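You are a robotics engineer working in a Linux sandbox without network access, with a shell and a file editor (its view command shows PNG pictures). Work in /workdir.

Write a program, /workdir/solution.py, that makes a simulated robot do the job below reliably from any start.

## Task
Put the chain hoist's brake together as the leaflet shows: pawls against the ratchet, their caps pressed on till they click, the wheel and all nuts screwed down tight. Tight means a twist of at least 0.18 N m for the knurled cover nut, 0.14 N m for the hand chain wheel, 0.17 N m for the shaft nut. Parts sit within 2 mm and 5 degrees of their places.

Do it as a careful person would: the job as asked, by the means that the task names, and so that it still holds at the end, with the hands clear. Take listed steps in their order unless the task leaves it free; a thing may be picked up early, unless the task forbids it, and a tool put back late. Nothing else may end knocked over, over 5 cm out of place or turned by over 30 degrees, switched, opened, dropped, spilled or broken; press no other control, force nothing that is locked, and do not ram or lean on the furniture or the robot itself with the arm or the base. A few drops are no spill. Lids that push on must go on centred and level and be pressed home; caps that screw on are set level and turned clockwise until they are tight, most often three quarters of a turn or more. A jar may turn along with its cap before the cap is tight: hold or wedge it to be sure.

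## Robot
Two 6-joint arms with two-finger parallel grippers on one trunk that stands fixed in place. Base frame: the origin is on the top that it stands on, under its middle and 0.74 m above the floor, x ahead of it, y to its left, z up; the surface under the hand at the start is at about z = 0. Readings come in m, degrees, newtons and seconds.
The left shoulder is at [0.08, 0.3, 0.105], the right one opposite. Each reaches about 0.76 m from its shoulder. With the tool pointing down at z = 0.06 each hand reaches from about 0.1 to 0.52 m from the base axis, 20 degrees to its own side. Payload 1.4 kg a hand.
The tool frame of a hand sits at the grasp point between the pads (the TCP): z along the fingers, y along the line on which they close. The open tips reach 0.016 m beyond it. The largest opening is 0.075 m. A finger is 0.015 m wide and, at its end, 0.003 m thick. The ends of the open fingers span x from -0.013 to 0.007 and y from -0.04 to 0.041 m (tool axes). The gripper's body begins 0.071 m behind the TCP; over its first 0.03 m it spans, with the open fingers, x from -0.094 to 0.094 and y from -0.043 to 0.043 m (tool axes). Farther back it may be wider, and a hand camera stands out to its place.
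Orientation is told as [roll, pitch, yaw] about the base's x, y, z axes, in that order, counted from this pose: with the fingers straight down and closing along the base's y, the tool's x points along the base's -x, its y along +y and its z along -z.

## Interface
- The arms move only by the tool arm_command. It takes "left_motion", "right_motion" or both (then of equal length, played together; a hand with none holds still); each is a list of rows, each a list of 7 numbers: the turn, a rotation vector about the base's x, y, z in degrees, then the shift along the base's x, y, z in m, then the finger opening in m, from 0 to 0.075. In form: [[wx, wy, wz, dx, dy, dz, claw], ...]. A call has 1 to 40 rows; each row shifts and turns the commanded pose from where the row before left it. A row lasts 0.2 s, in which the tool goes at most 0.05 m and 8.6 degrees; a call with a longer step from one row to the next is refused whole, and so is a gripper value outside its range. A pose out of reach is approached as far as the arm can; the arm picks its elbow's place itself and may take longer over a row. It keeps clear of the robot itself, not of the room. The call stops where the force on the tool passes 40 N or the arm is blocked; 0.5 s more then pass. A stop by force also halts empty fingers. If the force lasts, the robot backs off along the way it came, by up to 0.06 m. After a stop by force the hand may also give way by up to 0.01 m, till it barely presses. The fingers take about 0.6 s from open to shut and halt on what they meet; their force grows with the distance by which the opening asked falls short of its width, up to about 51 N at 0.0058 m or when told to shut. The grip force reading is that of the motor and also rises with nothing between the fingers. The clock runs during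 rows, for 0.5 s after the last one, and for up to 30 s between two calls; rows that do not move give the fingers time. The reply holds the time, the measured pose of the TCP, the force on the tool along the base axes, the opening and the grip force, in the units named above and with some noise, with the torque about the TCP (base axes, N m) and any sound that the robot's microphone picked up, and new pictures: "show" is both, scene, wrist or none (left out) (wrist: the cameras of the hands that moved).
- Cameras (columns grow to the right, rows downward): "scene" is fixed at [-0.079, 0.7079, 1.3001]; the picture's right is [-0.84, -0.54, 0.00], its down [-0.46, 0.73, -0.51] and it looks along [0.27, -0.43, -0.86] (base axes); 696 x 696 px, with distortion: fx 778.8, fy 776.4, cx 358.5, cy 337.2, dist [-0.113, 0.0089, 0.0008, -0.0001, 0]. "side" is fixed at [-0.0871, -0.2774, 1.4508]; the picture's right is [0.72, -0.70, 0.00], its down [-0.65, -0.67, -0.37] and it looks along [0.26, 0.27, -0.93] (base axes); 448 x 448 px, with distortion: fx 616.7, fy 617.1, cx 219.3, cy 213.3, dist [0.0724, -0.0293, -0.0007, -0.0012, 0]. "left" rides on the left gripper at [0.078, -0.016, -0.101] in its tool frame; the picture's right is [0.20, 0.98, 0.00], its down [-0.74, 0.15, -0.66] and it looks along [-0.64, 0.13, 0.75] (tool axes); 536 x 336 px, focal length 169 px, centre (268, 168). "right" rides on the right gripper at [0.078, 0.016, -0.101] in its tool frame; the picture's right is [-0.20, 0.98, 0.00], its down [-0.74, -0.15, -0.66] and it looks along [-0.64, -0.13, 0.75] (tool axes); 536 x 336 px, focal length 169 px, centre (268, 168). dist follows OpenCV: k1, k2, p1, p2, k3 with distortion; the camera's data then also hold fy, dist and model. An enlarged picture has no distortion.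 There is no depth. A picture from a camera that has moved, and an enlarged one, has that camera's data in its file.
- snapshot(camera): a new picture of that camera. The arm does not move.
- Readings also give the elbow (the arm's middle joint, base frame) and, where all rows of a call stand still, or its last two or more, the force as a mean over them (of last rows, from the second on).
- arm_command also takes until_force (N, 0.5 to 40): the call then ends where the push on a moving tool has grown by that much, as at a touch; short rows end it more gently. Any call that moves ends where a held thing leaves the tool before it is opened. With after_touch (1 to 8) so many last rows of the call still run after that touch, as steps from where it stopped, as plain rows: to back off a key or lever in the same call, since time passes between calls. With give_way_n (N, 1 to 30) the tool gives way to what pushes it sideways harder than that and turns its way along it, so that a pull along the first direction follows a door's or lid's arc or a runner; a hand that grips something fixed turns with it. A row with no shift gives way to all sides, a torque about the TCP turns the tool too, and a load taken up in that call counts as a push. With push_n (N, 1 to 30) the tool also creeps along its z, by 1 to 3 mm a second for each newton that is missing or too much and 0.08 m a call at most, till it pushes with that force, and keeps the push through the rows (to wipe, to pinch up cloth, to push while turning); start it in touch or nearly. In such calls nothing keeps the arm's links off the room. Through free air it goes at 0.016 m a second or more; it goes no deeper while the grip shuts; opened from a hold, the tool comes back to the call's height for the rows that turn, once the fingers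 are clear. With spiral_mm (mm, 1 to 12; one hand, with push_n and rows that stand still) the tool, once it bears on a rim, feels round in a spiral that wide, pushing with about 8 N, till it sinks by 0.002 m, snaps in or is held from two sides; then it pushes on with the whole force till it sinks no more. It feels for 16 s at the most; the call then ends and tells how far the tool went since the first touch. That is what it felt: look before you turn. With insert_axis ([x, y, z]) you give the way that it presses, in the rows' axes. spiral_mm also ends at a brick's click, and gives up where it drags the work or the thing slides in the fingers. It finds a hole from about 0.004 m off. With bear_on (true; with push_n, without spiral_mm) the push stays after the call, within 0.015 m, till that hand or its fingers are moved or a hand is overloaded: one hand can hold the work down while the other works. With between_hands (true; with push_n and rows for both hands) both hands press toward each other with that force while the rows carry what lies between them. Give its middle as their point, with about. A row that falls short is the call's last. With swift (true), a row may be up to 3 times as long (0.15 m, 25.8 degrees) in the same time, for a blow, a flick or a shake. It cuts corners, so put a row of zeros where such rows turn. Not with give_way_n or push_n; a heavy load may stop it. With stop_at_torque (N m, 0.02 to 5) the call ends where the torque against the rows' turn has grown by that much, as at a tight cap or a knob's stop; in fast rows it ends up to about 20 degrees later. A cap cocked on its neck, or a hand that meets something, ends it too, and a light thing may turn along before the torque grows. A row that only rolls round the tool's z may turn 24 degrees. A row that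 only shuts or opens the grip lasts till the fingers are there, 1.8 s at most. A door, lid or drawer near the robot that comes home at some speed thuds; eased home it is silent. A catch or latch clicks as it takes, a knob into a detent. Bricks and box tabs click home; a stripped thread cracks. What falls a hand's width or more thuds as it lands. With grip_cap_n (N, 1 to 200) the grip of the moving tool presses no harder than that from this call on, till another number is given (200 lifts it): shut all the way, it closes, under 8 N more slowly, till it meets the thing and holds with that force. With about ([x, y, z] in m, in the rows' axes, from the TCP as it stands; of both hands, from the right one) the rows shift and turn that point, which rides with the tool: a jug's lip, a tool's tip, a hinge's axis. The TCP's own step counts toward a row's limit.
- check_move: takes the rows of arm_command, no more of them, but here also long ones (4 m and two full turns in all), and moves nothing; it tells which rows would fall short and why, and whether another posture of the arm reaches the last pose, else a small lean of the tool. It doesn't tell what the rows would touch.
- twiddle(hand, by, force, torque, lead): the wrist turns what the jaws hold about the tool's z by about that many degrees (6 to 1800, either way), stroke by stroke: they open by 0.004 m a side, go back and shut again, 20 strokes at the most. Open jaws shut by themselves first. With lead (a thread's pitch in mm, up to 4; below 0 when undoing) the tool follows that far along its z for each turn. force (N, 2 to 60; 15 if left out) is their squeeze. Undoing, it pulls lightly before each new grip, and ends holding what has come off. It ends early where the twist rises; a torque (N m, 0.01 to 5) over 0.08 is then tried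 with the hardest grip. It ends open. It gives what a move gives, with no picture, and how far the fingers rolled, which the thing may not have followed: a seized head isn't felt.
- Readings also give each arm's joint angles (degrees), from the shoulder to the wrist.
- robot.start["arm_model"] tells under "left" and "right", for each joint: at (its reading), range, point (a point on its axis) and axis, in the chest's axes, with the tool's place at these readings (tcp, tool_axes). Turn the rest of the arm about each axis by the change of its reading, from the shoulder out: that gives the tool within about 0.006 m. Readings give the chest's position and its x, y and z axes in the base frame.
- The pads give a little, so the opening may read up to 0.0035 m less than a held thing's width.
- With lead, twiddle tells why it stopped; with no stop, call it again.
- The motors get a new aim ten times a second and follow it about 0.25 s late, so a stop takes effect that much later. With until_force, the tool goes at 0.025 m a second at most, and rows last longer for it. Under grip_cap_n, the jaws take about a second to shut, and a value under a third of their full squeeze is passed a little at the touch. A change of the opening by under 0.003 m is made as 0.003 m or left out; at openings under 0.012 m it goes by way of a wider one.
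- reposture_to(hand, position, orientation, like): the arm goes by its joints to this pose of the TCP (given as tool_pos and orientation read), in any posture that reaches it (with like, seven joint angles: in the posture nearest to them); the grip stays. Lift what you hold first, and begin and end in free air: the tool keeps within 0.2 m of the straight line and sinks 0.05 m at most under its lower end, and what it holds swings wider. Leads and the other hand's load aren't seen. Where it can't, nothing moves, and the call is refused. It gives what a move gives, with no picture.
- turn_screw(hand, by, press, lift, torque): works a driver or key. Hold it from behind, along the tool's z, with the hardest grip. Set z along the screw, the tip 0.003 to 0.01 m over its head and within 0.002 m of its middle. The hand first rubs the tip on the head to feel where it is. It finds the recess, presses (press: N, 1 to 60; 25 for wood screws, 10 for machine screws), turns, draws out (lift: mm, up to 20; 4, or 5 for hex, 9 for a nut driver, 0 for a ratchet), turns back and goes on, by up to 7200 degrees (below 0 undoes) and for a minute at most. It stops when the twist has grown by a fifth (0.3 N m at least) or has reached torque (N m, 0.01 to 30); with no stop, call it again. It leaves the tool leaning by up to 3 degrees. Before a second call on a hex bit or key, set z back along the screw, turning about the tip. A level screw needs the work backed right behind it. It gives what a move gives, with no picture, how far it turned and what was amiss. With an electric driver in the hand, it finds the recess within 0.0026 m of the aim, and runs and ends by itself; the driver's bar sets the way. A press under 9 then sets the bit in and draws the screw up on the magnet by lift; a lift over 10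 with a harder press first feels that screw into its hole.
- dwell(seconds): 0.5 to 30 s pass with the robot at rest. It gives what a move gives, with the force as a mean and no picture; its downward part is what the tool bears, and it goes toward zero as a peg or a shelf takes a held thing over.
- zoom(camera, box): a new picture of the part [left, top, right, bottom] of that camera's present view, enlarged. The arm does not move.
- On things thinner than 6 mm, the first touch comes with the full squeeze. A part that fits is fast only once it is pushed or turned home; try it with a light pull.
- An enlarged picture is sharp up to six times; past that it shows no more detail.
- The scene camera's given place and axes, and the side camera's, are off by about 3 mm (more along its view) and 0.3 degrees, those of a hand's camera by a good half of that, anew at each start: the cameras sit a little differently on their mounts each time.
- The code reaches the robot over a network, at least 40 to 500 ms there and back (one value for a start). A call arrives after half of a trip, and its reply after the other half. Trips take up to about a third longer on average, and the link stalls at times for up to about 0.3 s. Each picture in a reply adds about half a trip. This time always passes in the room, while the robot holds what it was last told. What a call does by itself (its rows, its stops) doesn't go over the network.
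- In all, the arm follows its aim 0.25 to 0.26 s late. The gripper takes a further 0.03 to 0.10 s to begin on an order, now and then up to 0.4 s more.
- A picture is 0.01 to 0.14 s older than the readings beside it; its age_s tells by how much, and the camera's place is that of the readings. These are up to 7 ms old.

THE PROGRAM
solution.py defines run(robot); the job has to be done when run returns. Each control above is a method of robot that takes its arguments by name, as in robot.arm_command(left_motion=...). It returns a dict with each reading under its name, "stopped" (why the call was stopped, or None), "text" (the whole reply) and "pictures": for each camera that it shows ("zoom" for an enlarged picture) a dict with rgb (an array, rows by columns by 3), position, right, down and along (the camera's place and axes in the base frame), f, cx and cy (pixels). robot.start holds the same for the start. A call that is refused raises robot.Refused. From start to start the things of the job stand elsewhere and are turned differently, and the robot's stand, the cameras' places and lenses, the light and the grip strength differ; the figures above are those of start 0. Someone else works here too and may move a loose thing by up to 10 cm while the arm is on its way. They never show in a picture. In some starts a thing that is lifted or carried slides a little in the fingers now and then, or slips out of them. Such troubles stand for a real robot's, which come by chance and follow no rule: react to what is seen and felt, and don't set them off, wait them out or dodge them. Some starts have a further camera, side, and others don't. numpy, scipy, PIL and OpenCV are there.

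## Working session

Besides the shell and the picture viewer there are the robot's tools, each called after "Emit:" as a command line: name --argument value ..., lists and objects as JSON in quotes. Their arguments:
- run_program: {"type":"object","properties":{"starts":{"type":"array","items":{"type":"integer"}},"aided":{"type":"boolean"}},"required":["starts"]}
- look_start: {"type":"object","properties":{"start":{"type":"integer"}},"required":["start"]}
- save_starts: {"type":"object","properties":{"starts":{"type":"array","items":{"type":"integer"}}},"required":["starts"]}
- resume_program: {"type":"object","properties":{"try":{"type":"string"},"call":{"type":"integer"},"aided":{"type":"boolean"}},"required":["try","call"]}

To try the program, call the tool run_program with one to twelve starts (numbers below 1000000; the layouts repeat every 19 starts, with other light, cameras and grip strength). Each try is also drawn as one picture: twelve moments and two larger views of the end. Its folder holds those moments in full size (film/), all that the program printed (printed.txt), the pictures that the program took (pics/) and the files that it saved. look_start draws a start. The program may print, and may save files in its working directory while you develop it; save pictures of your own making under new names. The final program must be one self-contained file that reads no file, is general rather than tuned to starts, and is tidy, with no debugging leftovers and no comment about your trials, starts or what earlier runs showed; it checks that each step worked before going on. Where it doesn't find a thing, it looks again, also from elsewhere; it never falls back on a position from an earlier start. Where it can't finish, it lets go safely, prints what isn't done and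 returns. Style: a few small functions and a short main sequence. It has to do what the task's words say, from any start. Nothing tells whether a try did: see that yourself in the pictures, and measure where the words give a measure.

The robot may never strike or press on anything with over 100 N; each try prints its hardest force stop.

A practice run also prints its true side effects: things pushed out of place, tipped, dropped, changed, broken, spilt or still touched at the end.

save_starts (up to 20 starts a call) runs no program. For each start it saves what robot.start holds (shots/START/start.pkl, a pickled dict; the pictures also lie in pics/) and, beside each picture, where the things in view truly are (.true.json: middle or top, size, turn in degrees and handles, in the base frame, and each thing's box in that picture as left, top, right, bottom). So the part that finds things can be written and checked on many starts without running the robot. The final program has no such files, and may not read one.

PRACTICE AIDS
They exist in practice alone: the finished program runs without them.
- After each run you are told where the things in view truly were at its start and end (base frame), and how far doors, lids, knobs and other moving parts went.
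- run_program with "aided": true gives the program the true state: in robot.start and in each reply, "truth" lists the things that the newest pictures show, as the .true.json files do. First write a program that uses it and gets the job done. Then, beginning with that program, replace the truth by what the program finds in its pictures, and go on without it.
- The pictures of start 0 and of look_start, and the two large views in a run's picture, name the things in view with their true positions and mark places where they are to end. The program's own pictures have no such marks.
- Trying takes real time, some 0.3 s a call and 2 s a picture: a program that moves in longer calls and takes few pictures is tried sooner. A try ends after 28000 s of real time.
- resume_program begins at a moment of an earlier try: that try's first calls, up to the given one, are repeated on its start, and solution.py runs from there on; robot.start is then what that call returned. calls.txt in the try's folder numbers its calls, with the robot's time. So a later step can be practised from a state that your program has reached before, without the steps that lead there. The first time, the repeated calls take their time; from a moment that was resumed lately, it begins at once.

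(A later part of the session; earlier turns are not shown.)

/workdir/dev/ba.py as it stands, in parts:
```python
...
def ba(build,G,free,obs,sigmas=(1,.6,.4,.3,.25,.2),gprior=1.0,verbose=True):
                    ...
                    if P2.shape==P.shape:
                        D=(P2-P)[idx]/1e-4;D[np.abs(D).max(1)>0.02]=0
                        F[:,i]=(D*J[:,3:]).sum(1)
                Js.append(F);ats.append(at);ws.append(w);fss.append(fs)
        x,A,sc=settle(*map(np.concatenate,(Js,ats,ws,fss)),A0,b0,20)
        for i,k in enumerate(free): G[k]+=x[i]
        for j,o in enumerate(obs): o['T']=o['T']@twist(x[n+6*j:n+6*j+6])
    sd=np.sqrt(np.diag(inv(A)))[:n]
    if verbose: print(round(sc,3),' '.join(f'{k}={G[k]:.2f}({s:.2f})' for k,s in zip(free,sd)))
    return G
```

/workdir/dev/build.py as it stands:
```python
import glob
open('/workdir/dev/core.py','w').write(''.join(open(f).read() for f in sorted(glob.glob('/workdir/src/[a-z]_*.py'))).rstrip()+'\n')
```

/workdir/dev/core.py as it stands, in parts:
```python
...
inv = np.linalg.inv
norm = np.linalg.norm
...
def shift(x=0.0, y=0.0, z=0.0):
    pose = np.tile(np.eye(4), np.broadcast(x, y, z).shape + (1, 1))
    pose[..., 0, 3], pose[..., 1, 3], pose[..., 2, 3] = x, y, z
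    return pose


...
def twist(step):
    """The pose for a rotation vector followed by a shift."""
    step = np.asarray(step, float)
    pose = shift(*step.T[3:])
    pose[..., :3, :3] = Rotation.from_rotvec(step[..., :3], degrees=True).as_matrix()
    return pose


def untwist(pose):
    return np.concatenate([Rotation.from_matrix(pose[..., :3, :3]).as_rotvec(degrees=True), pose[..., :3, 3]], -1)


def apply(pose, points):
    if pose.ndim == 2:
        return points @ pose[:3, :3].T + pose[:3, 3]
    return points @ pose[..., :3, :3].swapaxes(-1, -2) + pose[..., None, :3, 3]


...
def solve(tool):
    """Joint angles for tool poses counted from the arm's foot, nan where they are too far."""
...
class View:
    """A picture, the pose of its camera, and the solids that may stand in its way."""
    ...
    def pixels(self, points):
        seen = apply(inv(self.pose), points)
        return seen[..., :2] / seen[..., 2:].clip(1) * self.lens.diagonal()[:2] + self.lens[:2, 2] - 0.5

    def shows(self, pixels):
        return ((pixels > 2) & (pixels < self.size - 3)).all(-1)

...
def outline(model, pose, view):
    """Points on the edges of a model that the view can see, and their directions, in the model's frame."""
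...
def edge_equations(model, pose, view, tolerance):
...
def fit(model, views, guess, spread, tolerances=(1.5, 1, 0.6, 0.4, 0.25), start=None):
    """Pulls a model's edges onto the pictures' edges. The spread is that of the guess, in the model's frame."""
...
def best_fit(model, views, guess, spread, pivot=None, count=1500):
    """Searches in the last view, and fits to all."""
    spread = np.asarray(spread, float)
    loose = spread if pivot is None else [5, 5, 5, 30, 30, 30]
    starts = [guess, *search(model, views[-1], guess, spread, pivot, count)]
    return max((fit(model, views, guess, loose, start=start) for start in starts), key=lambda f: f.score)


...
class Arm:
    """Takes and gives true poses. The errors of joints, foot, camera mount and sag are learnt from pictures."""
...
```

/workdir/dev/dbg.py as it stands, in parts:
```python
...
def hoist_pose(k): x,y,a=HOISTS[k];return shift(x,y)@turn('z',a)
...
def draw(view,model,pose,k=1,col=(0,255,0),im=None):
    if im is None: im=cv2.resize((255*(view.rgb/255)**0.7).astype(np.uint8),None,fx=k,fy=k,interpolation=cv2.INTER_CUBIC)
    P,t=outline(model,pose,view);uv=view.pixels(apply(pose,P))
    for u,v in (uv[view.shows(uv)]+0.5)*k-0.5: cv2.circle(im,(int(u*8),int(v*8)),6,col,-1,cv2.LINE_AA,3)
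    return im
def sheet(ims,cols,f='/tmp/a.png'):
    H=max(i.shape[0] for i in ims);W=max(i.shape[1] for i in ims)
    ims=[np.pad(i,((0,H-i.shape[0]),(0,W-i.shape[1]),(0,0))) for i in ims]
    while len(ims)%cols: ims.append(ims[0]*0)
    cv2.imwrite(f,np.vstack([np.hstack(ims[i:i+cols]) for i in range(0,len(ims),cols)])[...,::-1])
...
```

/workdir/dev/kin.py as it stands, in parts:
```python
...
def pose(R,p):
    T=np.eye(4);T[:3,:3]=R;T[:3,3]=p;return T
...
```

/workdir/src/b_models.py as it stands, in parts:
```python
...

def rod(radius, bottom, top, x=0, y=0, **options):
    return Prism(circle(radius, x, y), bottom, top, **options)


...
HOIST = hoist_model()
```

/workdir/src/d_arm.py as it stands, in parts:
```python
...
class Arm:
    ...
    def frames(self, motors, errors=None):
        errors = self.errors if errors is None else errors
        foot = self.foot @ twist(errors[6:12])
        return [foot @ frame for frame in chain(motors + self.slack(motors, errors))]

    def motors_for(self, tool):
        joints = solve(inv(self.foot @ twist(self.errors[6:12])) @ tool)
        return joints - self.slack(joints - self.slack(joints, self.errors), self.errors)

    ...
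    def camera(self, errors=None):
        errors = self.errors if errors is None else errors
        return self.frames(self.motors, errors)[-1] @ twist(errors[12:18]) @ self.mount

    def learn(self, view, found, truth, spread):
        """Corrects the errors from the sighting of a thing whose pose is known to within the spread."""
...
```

```bash
cd /workdir; cat runs/011_start*/dev.txt | cut -c1-170
```

```text
left 0.56 [ 1.76 -1.07  0.14  0.25  5.9  -1.04]
left 0.58 [ 0.08 -0.08 -0.04 -0.16 -1.68  0.9 ]
left 0.57 [-0.12  0.38  0.02  1.11  1.66  0.47]
left 0.59 [ 0.12 -0.26 -0.05 -0.09  0.23  0.42]
left 0.58 [-0.02 -0.11  0.06 -0.03 -0.19 -0.2 ]
[ 0.62  0.16  0.01 -0.56 -1.94  0.28 -0.01 -0.66  0.01 -2.12  2.21 -2.3   0.04  0.15 -0.01 -3.45  0.68  1.05  0.11  0.24  0.13]
touch 25 [129.14 559.09  14.22] [0.0, -0.4, 1.3] stopped in row 11 (left hand): the force on the tool changed by as much as was asked; the commanded pose now lies on the 
touch 25 [131.12 560.48  14.34] [0.2, -0.7, 2.0] stopped in row 9 (left hand): the force on the tool changed by as much as was asked; the commanded pose now lies on the r
touch 5 [130.8  560.03  13.81] [-0.2, 2.1, 2.2] stopped in row 11 (left hand): the force on the tool changed by as much as was asked; the commanded pose now lies on the r
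touch 5 [129.91 559.74  13.71] [-0.9, 1.4, 2.6] stopped in row 9 (left hand): the force on the tool changed by as much as was asked; the commanded pose now lies on the ro
touch 40 [129.36 560.26  13.63] [0.5, 1.8, 0.9] stopped in row 10 (left hand): the force on the tool changed by as much as was asked; the commanded pose now lies on the r
touch 40 [130.86 559.84  13.86] [-1.0, -1.2, 2.5] stopped in row 8 (left hand): the force on the tool changed by as much as was asked; the commanded pose now lies on the 
right 0.65 [ 2.12  0.59  1.15 -6.63  8.26  5.33]
right 0.65 [ 0.02  0.19 -0.01 -0.23 -0.79 -0.36]
right 0.63 [ 0.18  0.11  0.15 -1.06 -0.18  0.45]
right 0.64 [ 0.13  0.01  0.01 -1.14  0.72  0.74]
[ 0.26  0.26  0.18  0.7  -2.12 -0.46 -0.24 -1.02  0.    5.06  2.29 -2.02 -0.    0.07  0.01  0.48 -0.43 -1.09  0.14  0.4   0.17]
touch 25 [ 128.4  -559.03   18.48] [0.8, 1.8, 3.6] stopped in row 9 (right hand): the force on the tool changed by as much as was asked; the commanded pose now lies on th
touch 25 [ 130.56 -560.08   18.59] [-0.3, 0.9, 1.0] stopped in row 6 (right hand): the force on the tool changed by as much as was asked; the commanded pose now lies on t
touch 5 [ 130.03 -559.93   18.02] [0.5, 0.6, 1.9] stopped in row 9 (right hand): the force on the tool changed by as much as was asked; the commanded pose now lies on the
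touch 5 [ 129.83 -559.83   18.22] [0.6, 0.3, 2.5] stopped in row 7 (right hand): the force on the tool changed by as much as was asked; the commanded pose now lies on the
touch 40 [ 130.03 -559.84   18.12] [-0.9, 3.0, 0.5] stopped in row 8 (right hand): the force on the tool changed by as much as was asked; the commanded pose now lies on t
touch 40 [ 130.12 -559.27   17.98] [-0.8, 4.7, 4.2] stopped in row 7 (right hand): the force on the tool changed by as much as was asked; the commanded pose now lies on t
96.66258597373962
left 0.58 [ 1.96 -0.89 -1.09  1.39  0.7  -3.99]
left 0.6 [ 0.19 -0.12 -0.09  1.61  0.59  0.37]
left 0.6 [-0.15 -0.01  0.01 -1.48  0.92 -0.22]
left 0.58 [ 0.14 -0.13 -0.12 -0.55 -0.03  0.02]
left 0.57 [-0.15 -0.01 -0.03  0.22 -0.45  0.55]
[ 0.42 -0.1  -0.12 -0.77 -1.55  1.7   0.19 -0.81  0.   -0.34  3.7  -0.57  0.05  0.17 -0.04  0.64  2.47 -1.51  0.15  0.45  0.27]
touch 25 [130.35 559.47  19.07] [-1.7, -0.3, 1.4] stopped in row 8 (left hand): the force on the tool changed by as much as was asked; the commanded pose now lies on the 
touch 25 [129.54 559.97  19.43] [-0.8, -1.4, 1.3] stopped in row 5 (left hand): the force on the tool changed by as much as was asked; the commanded pose now lies on the 
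touch 5 [129.71 559.93  18.52] [-0.4, 3.0, 2.9] stopped in row 9 (left hand): the force on the tool changed by as much as was asked; the commanded pose now lies on the ro
touch 5 [130.11 560.23  18.4 ] [-0.2, 2.2, 3.5] stopped in row 6 (left hand): the force on the tool changed by as much as was asked; the commanded pose now lies on the ro
touch 40 [130.33 559.95  18.77] [-3.5, -5.7, 2.5] stopped in row 9 (left hand): the force on the tool changed by as much as was asked; the commanded pose now lies on the 
touch 40 [129.73 559.55  18.49] [0.2, -2.3, 2.8] stopped in row 5 (left hand): the force on the tool changed by as much as was asked; the commanded pose now lies on the r
right 0.66 [ 1.94 -1.25 -1.42 -2.7   8.43 11.16]
right 0.68 [ 0.07 -0.12 -0.06  0.71 -1.44 -0.83]
right 0.69 [ 0.01 -0.06  0.12 -1.19  1.08  0.51]
right 0.66 [ 0.06  0.03 -0.06  0.41 -0.48  0.65]
right 0.65 [ 0.11 -0.09 -0.17  0.7  -0.83  0.16]
[-0.    0.17  0.41  1.84  0.6   1.39 -0.2  -0.97 -0.   11.88 -2.1  -3.24 -0.03 -0.06  0.01 -2.   -0.65  0.93  0.16  0.39  0.04]
touch 25 [ 127.82 -558.48   18.46] [0.3, -0.3, 1.7] stopped in row 9 (right hand): the force on the tool changed by as much as was asked; the commanded pose now lies on t
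touch 25 [ 130.31 -559.99   18.42] [-0.5, 0.4, 1.9] stopped in row 6 (right hand): the force on the tool changed by as much as was asked; the commanded pose now lies on t
touch 5 [ 130.1  -560.25   17.52] [0.1, 1.0, 1.4] stopped in row 9 (right hand): the force on the tool changed by as much as was asked; the commanded pose now lies on the
touch 5 [ 130.37 -559.87   17.45] [-0.2, -0.2, 1.3] stopped in row 7 (right hand): the force on the tool changed by as much as was asked; the commanded pose now lies on t
touch 40 [ 130.18 -559.29   17.88] [-0.1, 2.1, 1.7] stopped in row 8 (right hand): the force on the tool changed by as much as was asked; the commanded pose now lies on t
touch 40 [ 130.05 -560.43   17.99] [0.0, 3.6, 2.8] stopped in row 6 (right hand): the force on the tool changed by as much as was asked; the commanded pose now lies on th
100.49328064918518
left 0.68 [-2.18  0.45  2.2  -5.41 -4.77  4.12]
left 0.69 [-0.11 -0.04 -0.12  0.23 -1.27 -0.09]
left 0.68 [-0.06  0.22  0.12 -0.93  1.61 -0.24]
left 0.67 [-0.04 -0.13 -0.13 -0.32 -0.44  0.47]
left 0.66 [-0.15 -0.04 -0.    0.67  0.01  0.24]
[-0.11  0.14  0.26  0.58  0.31 -2.67  0.27 -1.   -0.    7.63 -0.85 -1.48 -0.15  0.02 -0.01 -1.49  1.69 -0.04  0.04  0.46  0.27]
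touch 25 [130.67 559.39  19.91] [-1.5, -4.2, 1.2] stopped in row 8 (left hand): the force on the tool changed by as much as was asked; the commanded pose now lies on the 
touch 25 [129.5  560.27  20.05] [1.0, 2.5, 2.3] stopped in row 6 (left hand): the force on the tool changed by as much as was asked; the commanded pose now lies on the ro
touch 5 [130.96 560.97  19.46] [-0.7, 0.4, 2.1] stopped in row 8 (left hand): the force on the tool changed by as much as was asked; the commanded pose now lies on the ro
touch 5 [130.18 559.68  19.1 ] [0.3, 0.2, 2.8] stopped in row 6 (left hand): the force on the tool changed by as much as was asked; the commanded pose now lies on the row
touch 40 [129.01 559.02  19.36] [-0.4, -0.9, 3.3] stopped in row 7 (left hand): the force on the tool changed by as much as was asked; the commanded pose now lies on the 
touch 40 [131.05 559.65  19.41] [-0.2, -2.7, 2.6] stopped in row 6 (left hand): the force on the tool changed by as much as was asked; the commanded pose now lies on the 
right 0.67 [ 2.13  0.7  -2.47 -2.19  6.2   3.13]
right 0.71 [-0.09  0.06 -0.06 -2.25 -0.99  0.12]
right 0.69 [ 0.09  0.04  0.09 -0.15  0.73  0.46]
right 0.68 [ 0.11  0.06  0.01 -0.1  -0.21  0.34]
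right 0.66 [ 0.09 -0.11  0.31 -0.74  1.06  0.86]
[-0.29  0.24  0.02  0.61 -0.27  3.36 -0.12 -0.76 -0.    1.68  2.25 -0.24  0.09  0.02  0.01  0.4  -1.9  -1.54  0.21  0.45  0.22]
touch 25 [ 130.54 -559.46   17.67] [0.5, -1.0, 3.0] stopped in row 9 (right hand): the force on the tool changed by as much as was asked; the commanded pose now lies on t
touch 25 [ 129.65 -559.45   18.05] [1.6, -1.1, 3.0] stopped in row 6 (right hand): the force on the tool changed by as much as was asked; the commanded pose now lies on t
touch 5 [ 128.76 -561.55   16.91] [0.3, -0.4, 2.4] stopped in row 10 (right hand): the force on the tool changed by as much as was asked; the commanded pose now lies on t
touch 5 [ 130.25 -559.2    16.87] [-1.6, 0.9, 1.9] stopped in row 7 (right hand): the force on the tool changed by as much as was asked; the commanded pose now lies on th
touch 40 [ 131.9  -558.79   17.27] [-2.0, 6.0, 3.9] stopped in row 9 (right hand): the force on the tool changed by as much as was asked; the commanded pose now lies on t
touch 40 [ 130.21 -560.37   17.21] [-1.0, 1.0, 1.9] stopped in row 7 (right hand): the force on the tool changed by as much as was asked; the commanded pose now lies on t
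99.95634698867798
```

```bash
cd /workdir/dev; cat > /tmp/t.py <<'EOF'
import sys;sys.path.insert(0,'/workdir/dev')
from dbg import *
ims=[]
for s,idx in ((0,[0,1,2]),(6,[3,4,5]),(17,[])):
    O=pickle.load(open(f'/workdir/runs/011_start{s}/out.pkl','rb'))
    F=[o for o in O if o[0]=='finger']
    print([round(o[3],2) for o in F],[F[i][5][0]['f'] for i in idx])
    ims+=[(255*(F[i][5][0]['rgb']/255)**0.5).astype(np.uint8) for i in idx]
ims+=[(255*(o[5][0]['rgb']/255)**0.5).astype(np.uint8) for o in O if o[0]=='touch'][:3]
sheet(ims,3)
EOF
python3 /tmp/t.py
```

```text
[75.0, 40.0, 12.1, 75.0, 40.0, 12.1] [np.float64(592.7), np.float64(832.7), np.float64(1016.0)]
[75.0, 40.0, 12.0, 75.0, 40.0, 12.0] [np.float64(592.7), np.float64(836.7), np.float64(1008.5)]
[74.9, 40.0, 12.0, 74.9, 40.0, 12.0] []
```

View /tmp/a.png

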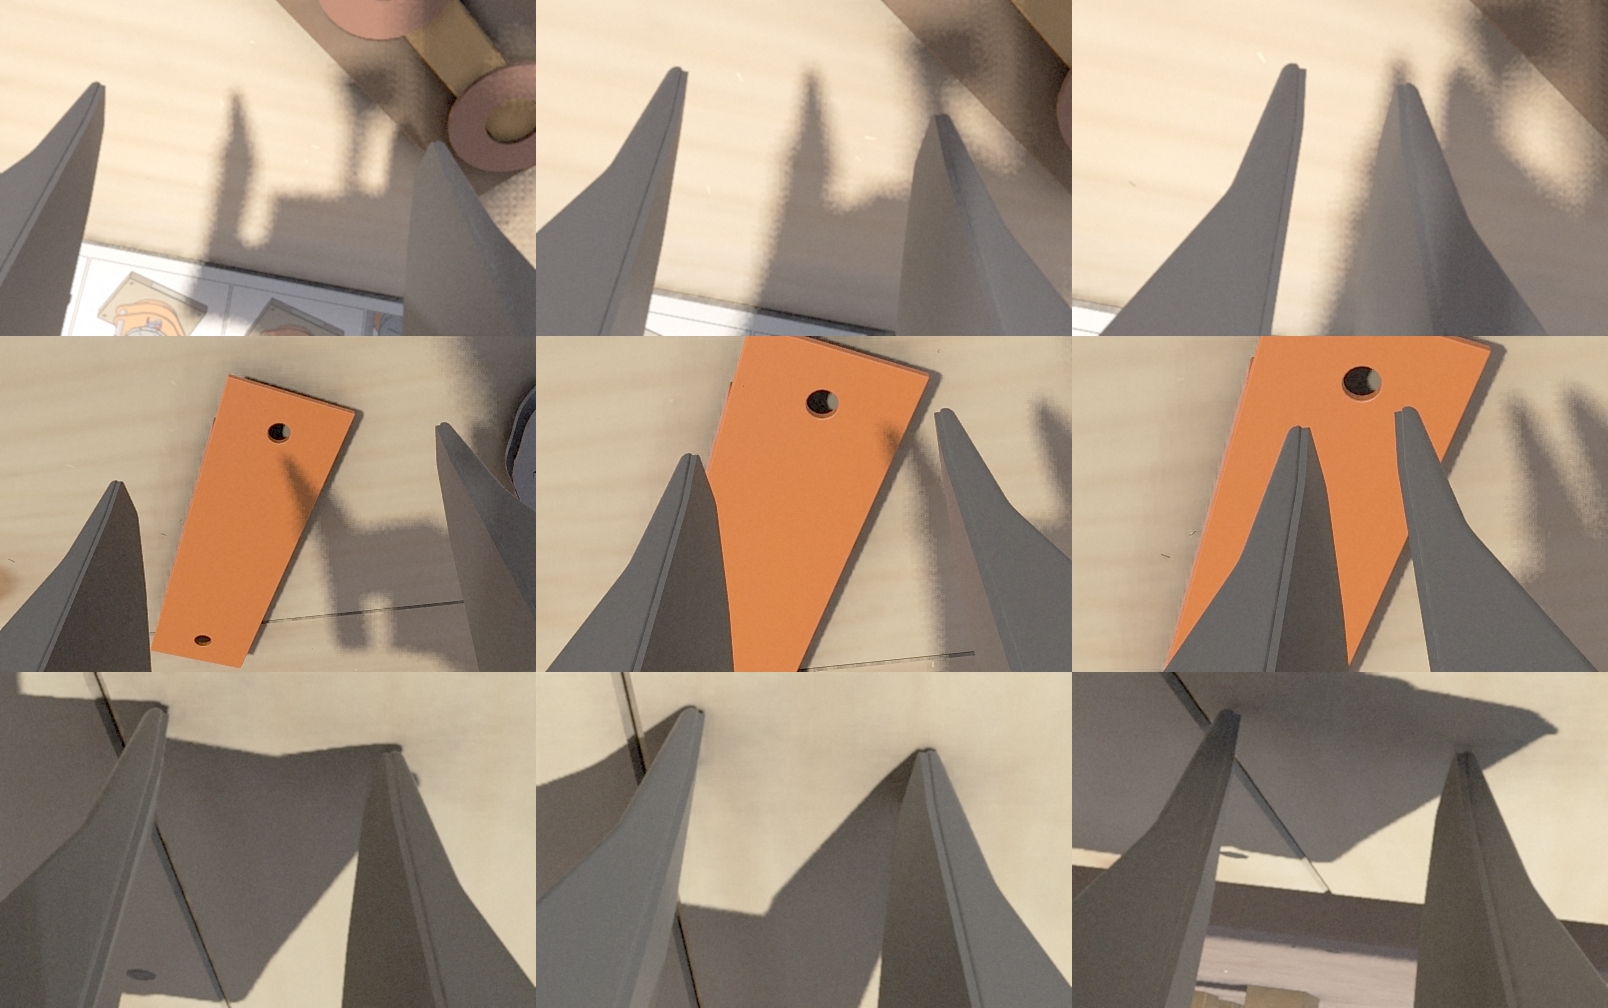

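```bash
cd /workdir/dev; cat > ba2.py <<'EOF'
from dbg import *
def eqs(models,pose,view,tol,eps):
    e=edge_equations(models[0],pose,view,tol)
    if e is None: return None
    P,t=outline(models[0],pose,view);ins=view.shows(view.pixels(apply(pose,P)))
    F=[]
    for m in models[1:]:
        P2,_=outline(m,pose,view)
        D=(P2-P)[ins]/eps if P2.shape==P.shape else 0*P[ins]
        D[np.abs(D).max(1)>20]=0
        F.append((D*e[0][:,3:]).sum(1))
    return (np.array(F).T,*e)
def ba(build,G,free,obs,tols=(1,.6,.4,.3,.25,.2,.2),gprior=2.0,verbose=True):
    """obs: dict(views=[(view,arg)],T,T0,prior)"""
    G=dict(G);G0=dict(G);n=len(free);eps=1e-4
    for tol in tols:
        N=n+6*len(obs);A0=np.zeros((N,N));b0=np.zeros(N);R=[];cache={}
        A0[:n,:n]=np.eye(n)/gprior**2;b0[:n]=[(G0[k]-G[k])/gprior**2 for k in free]
        for j,o in enumerate(obs):
            sl=slice(n+6*j,n+6*j+6)
            A0[sl,sl]=np.diag(1/np.square(o['prior']));b0[sl]=-A0[sl,sl]@untwist(inv(o['T0'])@o['T'])
            for v,arg in o['views']:
                if arg not in cache: cache[arg]=[build(G,arg)]+[build({**G,k:G[k]+eps},arg) for k in free]
                e=eqs(cache[arg],o['T'],v,tol,eps)
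                if e is None: continue
                F=np.zeros((len(e[1]),N));F[:,:n]=e[0];F[:,sl]=e[1];R.append((F,*e[2:]))
        J,at,w,fs=(np.concatenate(c) for c in zip(*R));x=np.zeros(N)
        for _ in range(15):
            p=w*np.exp(-0.5*(at-(J@x)[:,None])**2);tot=p.sum(1);k=fs*tot/(tot+0.3)/4
            A=A0+J.T@(J*k[:,None]);x=np.linalg.solve(A,b0+J.T@(k*(p*at).sum(1)/(tot+1e-9)))
        for i,k in enumerate(free): G[k]+=x[i]
        for j,o in enumerate(obs): o['T']=o['T']@twist(x[n+6*j:n+6*j+6])
    sd=np.sqrt(np.diag(inv(A)))[:n]
    if verbose: print(round(p.max(1)@fs/fs.sum(),3),' '.join(f'{k}={G[k]:.2f}({s:.2f})' for k,s in zip(free,sd)))
    return G
EOF
cat > /tmp/t.py <<'EOF'
import sys;sys.path.insert(0,'/workdir/dev')
from ba2 import *
class Wire:
    opaque=False
    def __init__(s,corners,counts):
        c=np.array(corners,float);s.p=np.vstack([np.linspace(a,b,2*n+1)[1::2] for a,b,n in zip(c,c[1:],counts)])
        d=np.diff(c,axis=0);s.t=np.repeat(d/norm(d,axis=1)[:,None],counts,0)
    def edges(s,eye): return s.p,s.t
def build(G,w):
    pts=[(G['xd'],G['yd'],-40),(G['xc'],G['yc'],G['zc']),(G['xa'],G['yb'],G['za']),(G['xa'],G['ya'],G['za']),(G['xe'],G['ya'],G['ze']),(G['xf'],G['yf'],-15)]
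    return [Wire([(x,s*(w/2+y),z) for x,y,z in pts],[14,20,8,8,20]) for s in (1,-1)]
G=dict(xd=7,yd=17,xc=7,yc=7,zc=-17,xa=7,yb=2.6,za=15,ya=0,xe=-4,ze=15,xf=-27,yf=1)
obs=[]
for s in (0,6,17):
    O=pickle.load(open(f'/workdir/runs/011_start{s}/out.pkl','rb'))
    for side in ('left','right'):
        V=[(View(o[5][0],o[4]),o[3]) for o in O if o[0]=='finger' and o[1]==side and o[2]>20]
        V+=[(View(o[5][0],o[4]),o[3]) for o in O if o[0]=='touch' and o[1]==side][:1]
        f=best_fit(build(G,V[0][1]),[V[0][0]],np.eye(4),[.1,.1,.1,2,2,2])
        obs.append(dict(views=V,T=f.pose,T0=np.eye(4),prior=[.15,.15,.15,1.5,1.5,1.5]))
G=ba(build,G,list(G),obs,tols=(1.5,1.2,1,.8,.6,.4,.3,.2,.15,.15,.15),gprior=4)
for o in obs:
    f=best_fit(build(G,o['views'][0][1]),[o['views'][0][0]],np.eye(4),[.15,.15,.15,2,2,2])
    print(untwist(inv(o['T'])),untwist(inv(f.pose))[3:],round(f.score,2))
sheet([draw(v,build(G,w),o['T']) for o in obs[::3] for v,w in o['views']],3)
EOF
OMP_NUM_THREADS=1 python3 /tmp/t.py
```

```text
0.725 xd=7.22(0.72) yd=18.54(0.49) xc=6.63(0.60) yc=7.57(0.09) zc=-12.33(0.67) xa=6.61(0.59) yb=2.80(0.06) za=14.54(0.62) ya=-0.10(0.04) xe=-5.32(0.63) ze=14.25(0.64) xf=-30.21(0.86) yf=0.39(0.07)
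[-0.08 -0.04  0.03 -2.23  0.6   2.03] [-2.24  0.61  1.98] 0.73
[ 0.02  0.01 -0.15  1.64 -0.82 -0.63] [ 1.61 -0.77 -0.51] 0.82
[-0.09  0.    0.03 -0.47  1.92 -0.08] [-0.45  1.94 -0.1 ] 0.82
[ 0.07 -0.01 -0.01  1.67 -2.15 -2.11] [ 1.66 -2.16 -2.07] 0.83
[-0.03  0.05 -0.07  0.68  2.86 -2.5 ] [ 0.73  2.89 -2.46] 0.79
[-0.08 -0.01 -0.05 -0.57 -1.24  2.32] [-0.6  -1.2   2.38] 0.82
```

View /tmp/a.png

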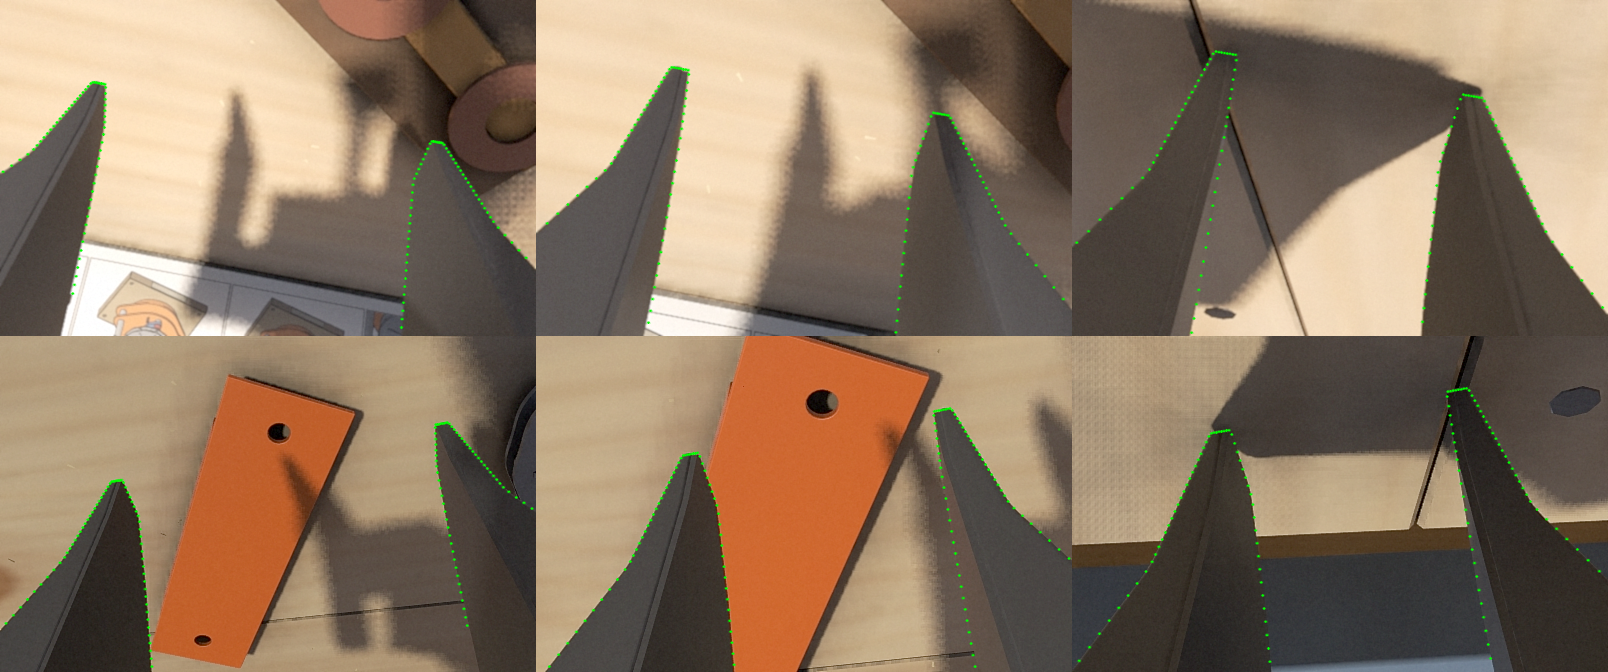

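```bash
cd /workdir; python3 - <<'EOF'
s=open('src/b_models.py').read()
s=s.replace('''def rod(radius''','''class Wire:
    """A line of edges that is always in view."""
    opaque = False

    def __init__(self, corners, counts):
        corners = np.array(corners, float)
        sides = np.diff(corners, axis=0)
        self.points = np.vstack([np.linspace(a, b, 2 * n + 1)[1::2] for a, b, n in zip(corners, corners[1:], counts)])
        self.along = np.repeat(sides / norm(sides, axis=1)[:, None], counts, 0)

    def edges(self, eye):
        return self.points, self.along


def finger_outlines(width):
    corners = [(7.2, 18.5, -40), (6.6, 7.57, -12.3), (6.6, 2.8, 14.55), (6.6, -0.1, 14.55), (-5.3, -0.1, 14.25),
               (-30.2, 0.4, -15)]
    return [Wire([(x, s * (width / 2 + y), z) for x, y, z in corners], [14, 20, 8, 8, 20]) for s in (1, -1)]


def rod(radius''')
open('src/b_models.py','w').write(s)
EOF
python3 dev/build.py; cat > /tmp/t.py <<'EOF'
import sys;sys.path.insert(0,'/workdir/dev')
from ba2 import *
class Rb: pass
for s in (0,6,17):
    O=pickle.load(open(f'/workdir/runs/011_start{s}/out.pkl','rb'));r=Rb();r.start=pickle.load(open(f'/workdir/shots/{s}/start.pkl','rb'))
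    H=hoist_pose(s)
    for side in ('left','right'):
        F=[o for o in O if o[0]=='finger' and o[1]==side][0]
        f=best_fit(finger_outlines(F[3]),[View(F[5][0],F[4])],np.eye(4),[.15,.15,.15,2,2,2])
        A=[Arm(r,side),Arm(r,side)];A[0].mount=F[4];A[1].mount=inv(f.pose)@F[4]
        A[1].doubt[15:18,15:18]=np.eye(3)*.3**2
        S=[]
        for o in O:
            if o[0]=='hoist' and o[1]==side:
                v=View(*o[4]);g=fit(HOIST,[v],H,[5,5,5,30,30,30],start=o[3]);S.append((o[2],v,g))
                for a in A: a.motors=o[2];a.learn(v,g,H,[.1,.1,.1,.3,.3,.3])
        Q=[A[0].motors_for(o[2]) for o in O if o[0]=='touch' and o[1]==side]
        for a in A:
            E=[]
            for q,v,g in S:
                a.motors=q;E.append(untwist(inv(H@shift(z=110))@a.camera()@inv(v.pose)@g.pose@shift(z=110)))
            print(s,side,np.sqrt(np.mean(np.square(E),0)),np.array([a.frames(q)[-1][2,3] for q in Q]),a.errors[15:18],F[5][0]['f'])
EOF
OMP_NUM_THREADS=1 python3 /tmp/t.py
```

```text
0 left [0.06 0.1  0.03 0.16 0.17 0.11] [14.34 13.71 13.86] [-3.43  0.67  1.05] 592.7
0 left [0.06 0.1  0.03 0.23 0.22 0.19] [15.41 14.84 14.82] [-0.31  0.03  0.06] 592.7
0 right [0.08 0.05 0.05 0.43 0.2  0.23] [18.59 18.22 17.98] [ 0.48 -0.43 -1.1 ] 592.7
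0 right [0.08 0.05 0.05 0.4  0.28 0.29] [19.14 18.86 18.43] [-0.16  0.04 -0.02] 592.7
6 left [0.06 0.05 0.07 0.16 0.19 0.16] [20.05 19.1  19.41] [-1.5   1.69 -0.05] 592.7
6 left [0.06 0.06 0.07 0.24 0.17 0.22] [20.25 19.42 19.51] [-0.29 -0.01  0.07] 592.7
6 right [0.05 0.06 0.1  0.37 0.28 0.29] [18.05 16.87 17.21] [ 0.41 -1.9  -1.53] 592.7
6 right [0.06 0.06 0.1  0.37 0.36 0.32] [17.78 16.81 16.79] [-0.34  0.01  0.07] 592.7
17 left [0.06 0.05 0.05 0.23 0.14 0.13] [19.43 18.4  18.49] [ 0.64  2.48 -1.51] 592.7
17 left [0.06 0.05 0.05 0.22 0.15 0.13] [18.69 17.74 17.74] [-0.07 -0.03  0.01] 592.7
17 right [0.06 0.04 0.07 0.34 0.36 0.19] [18.42 17.45 17.99] [-1.99 -0.65  0.94] 592.7
17 right [0.06 0.04 0.07 0.4  0.33 0.26] [19.83 18.96 19.24] [-0.29  0.11  0.05] 592.7
```

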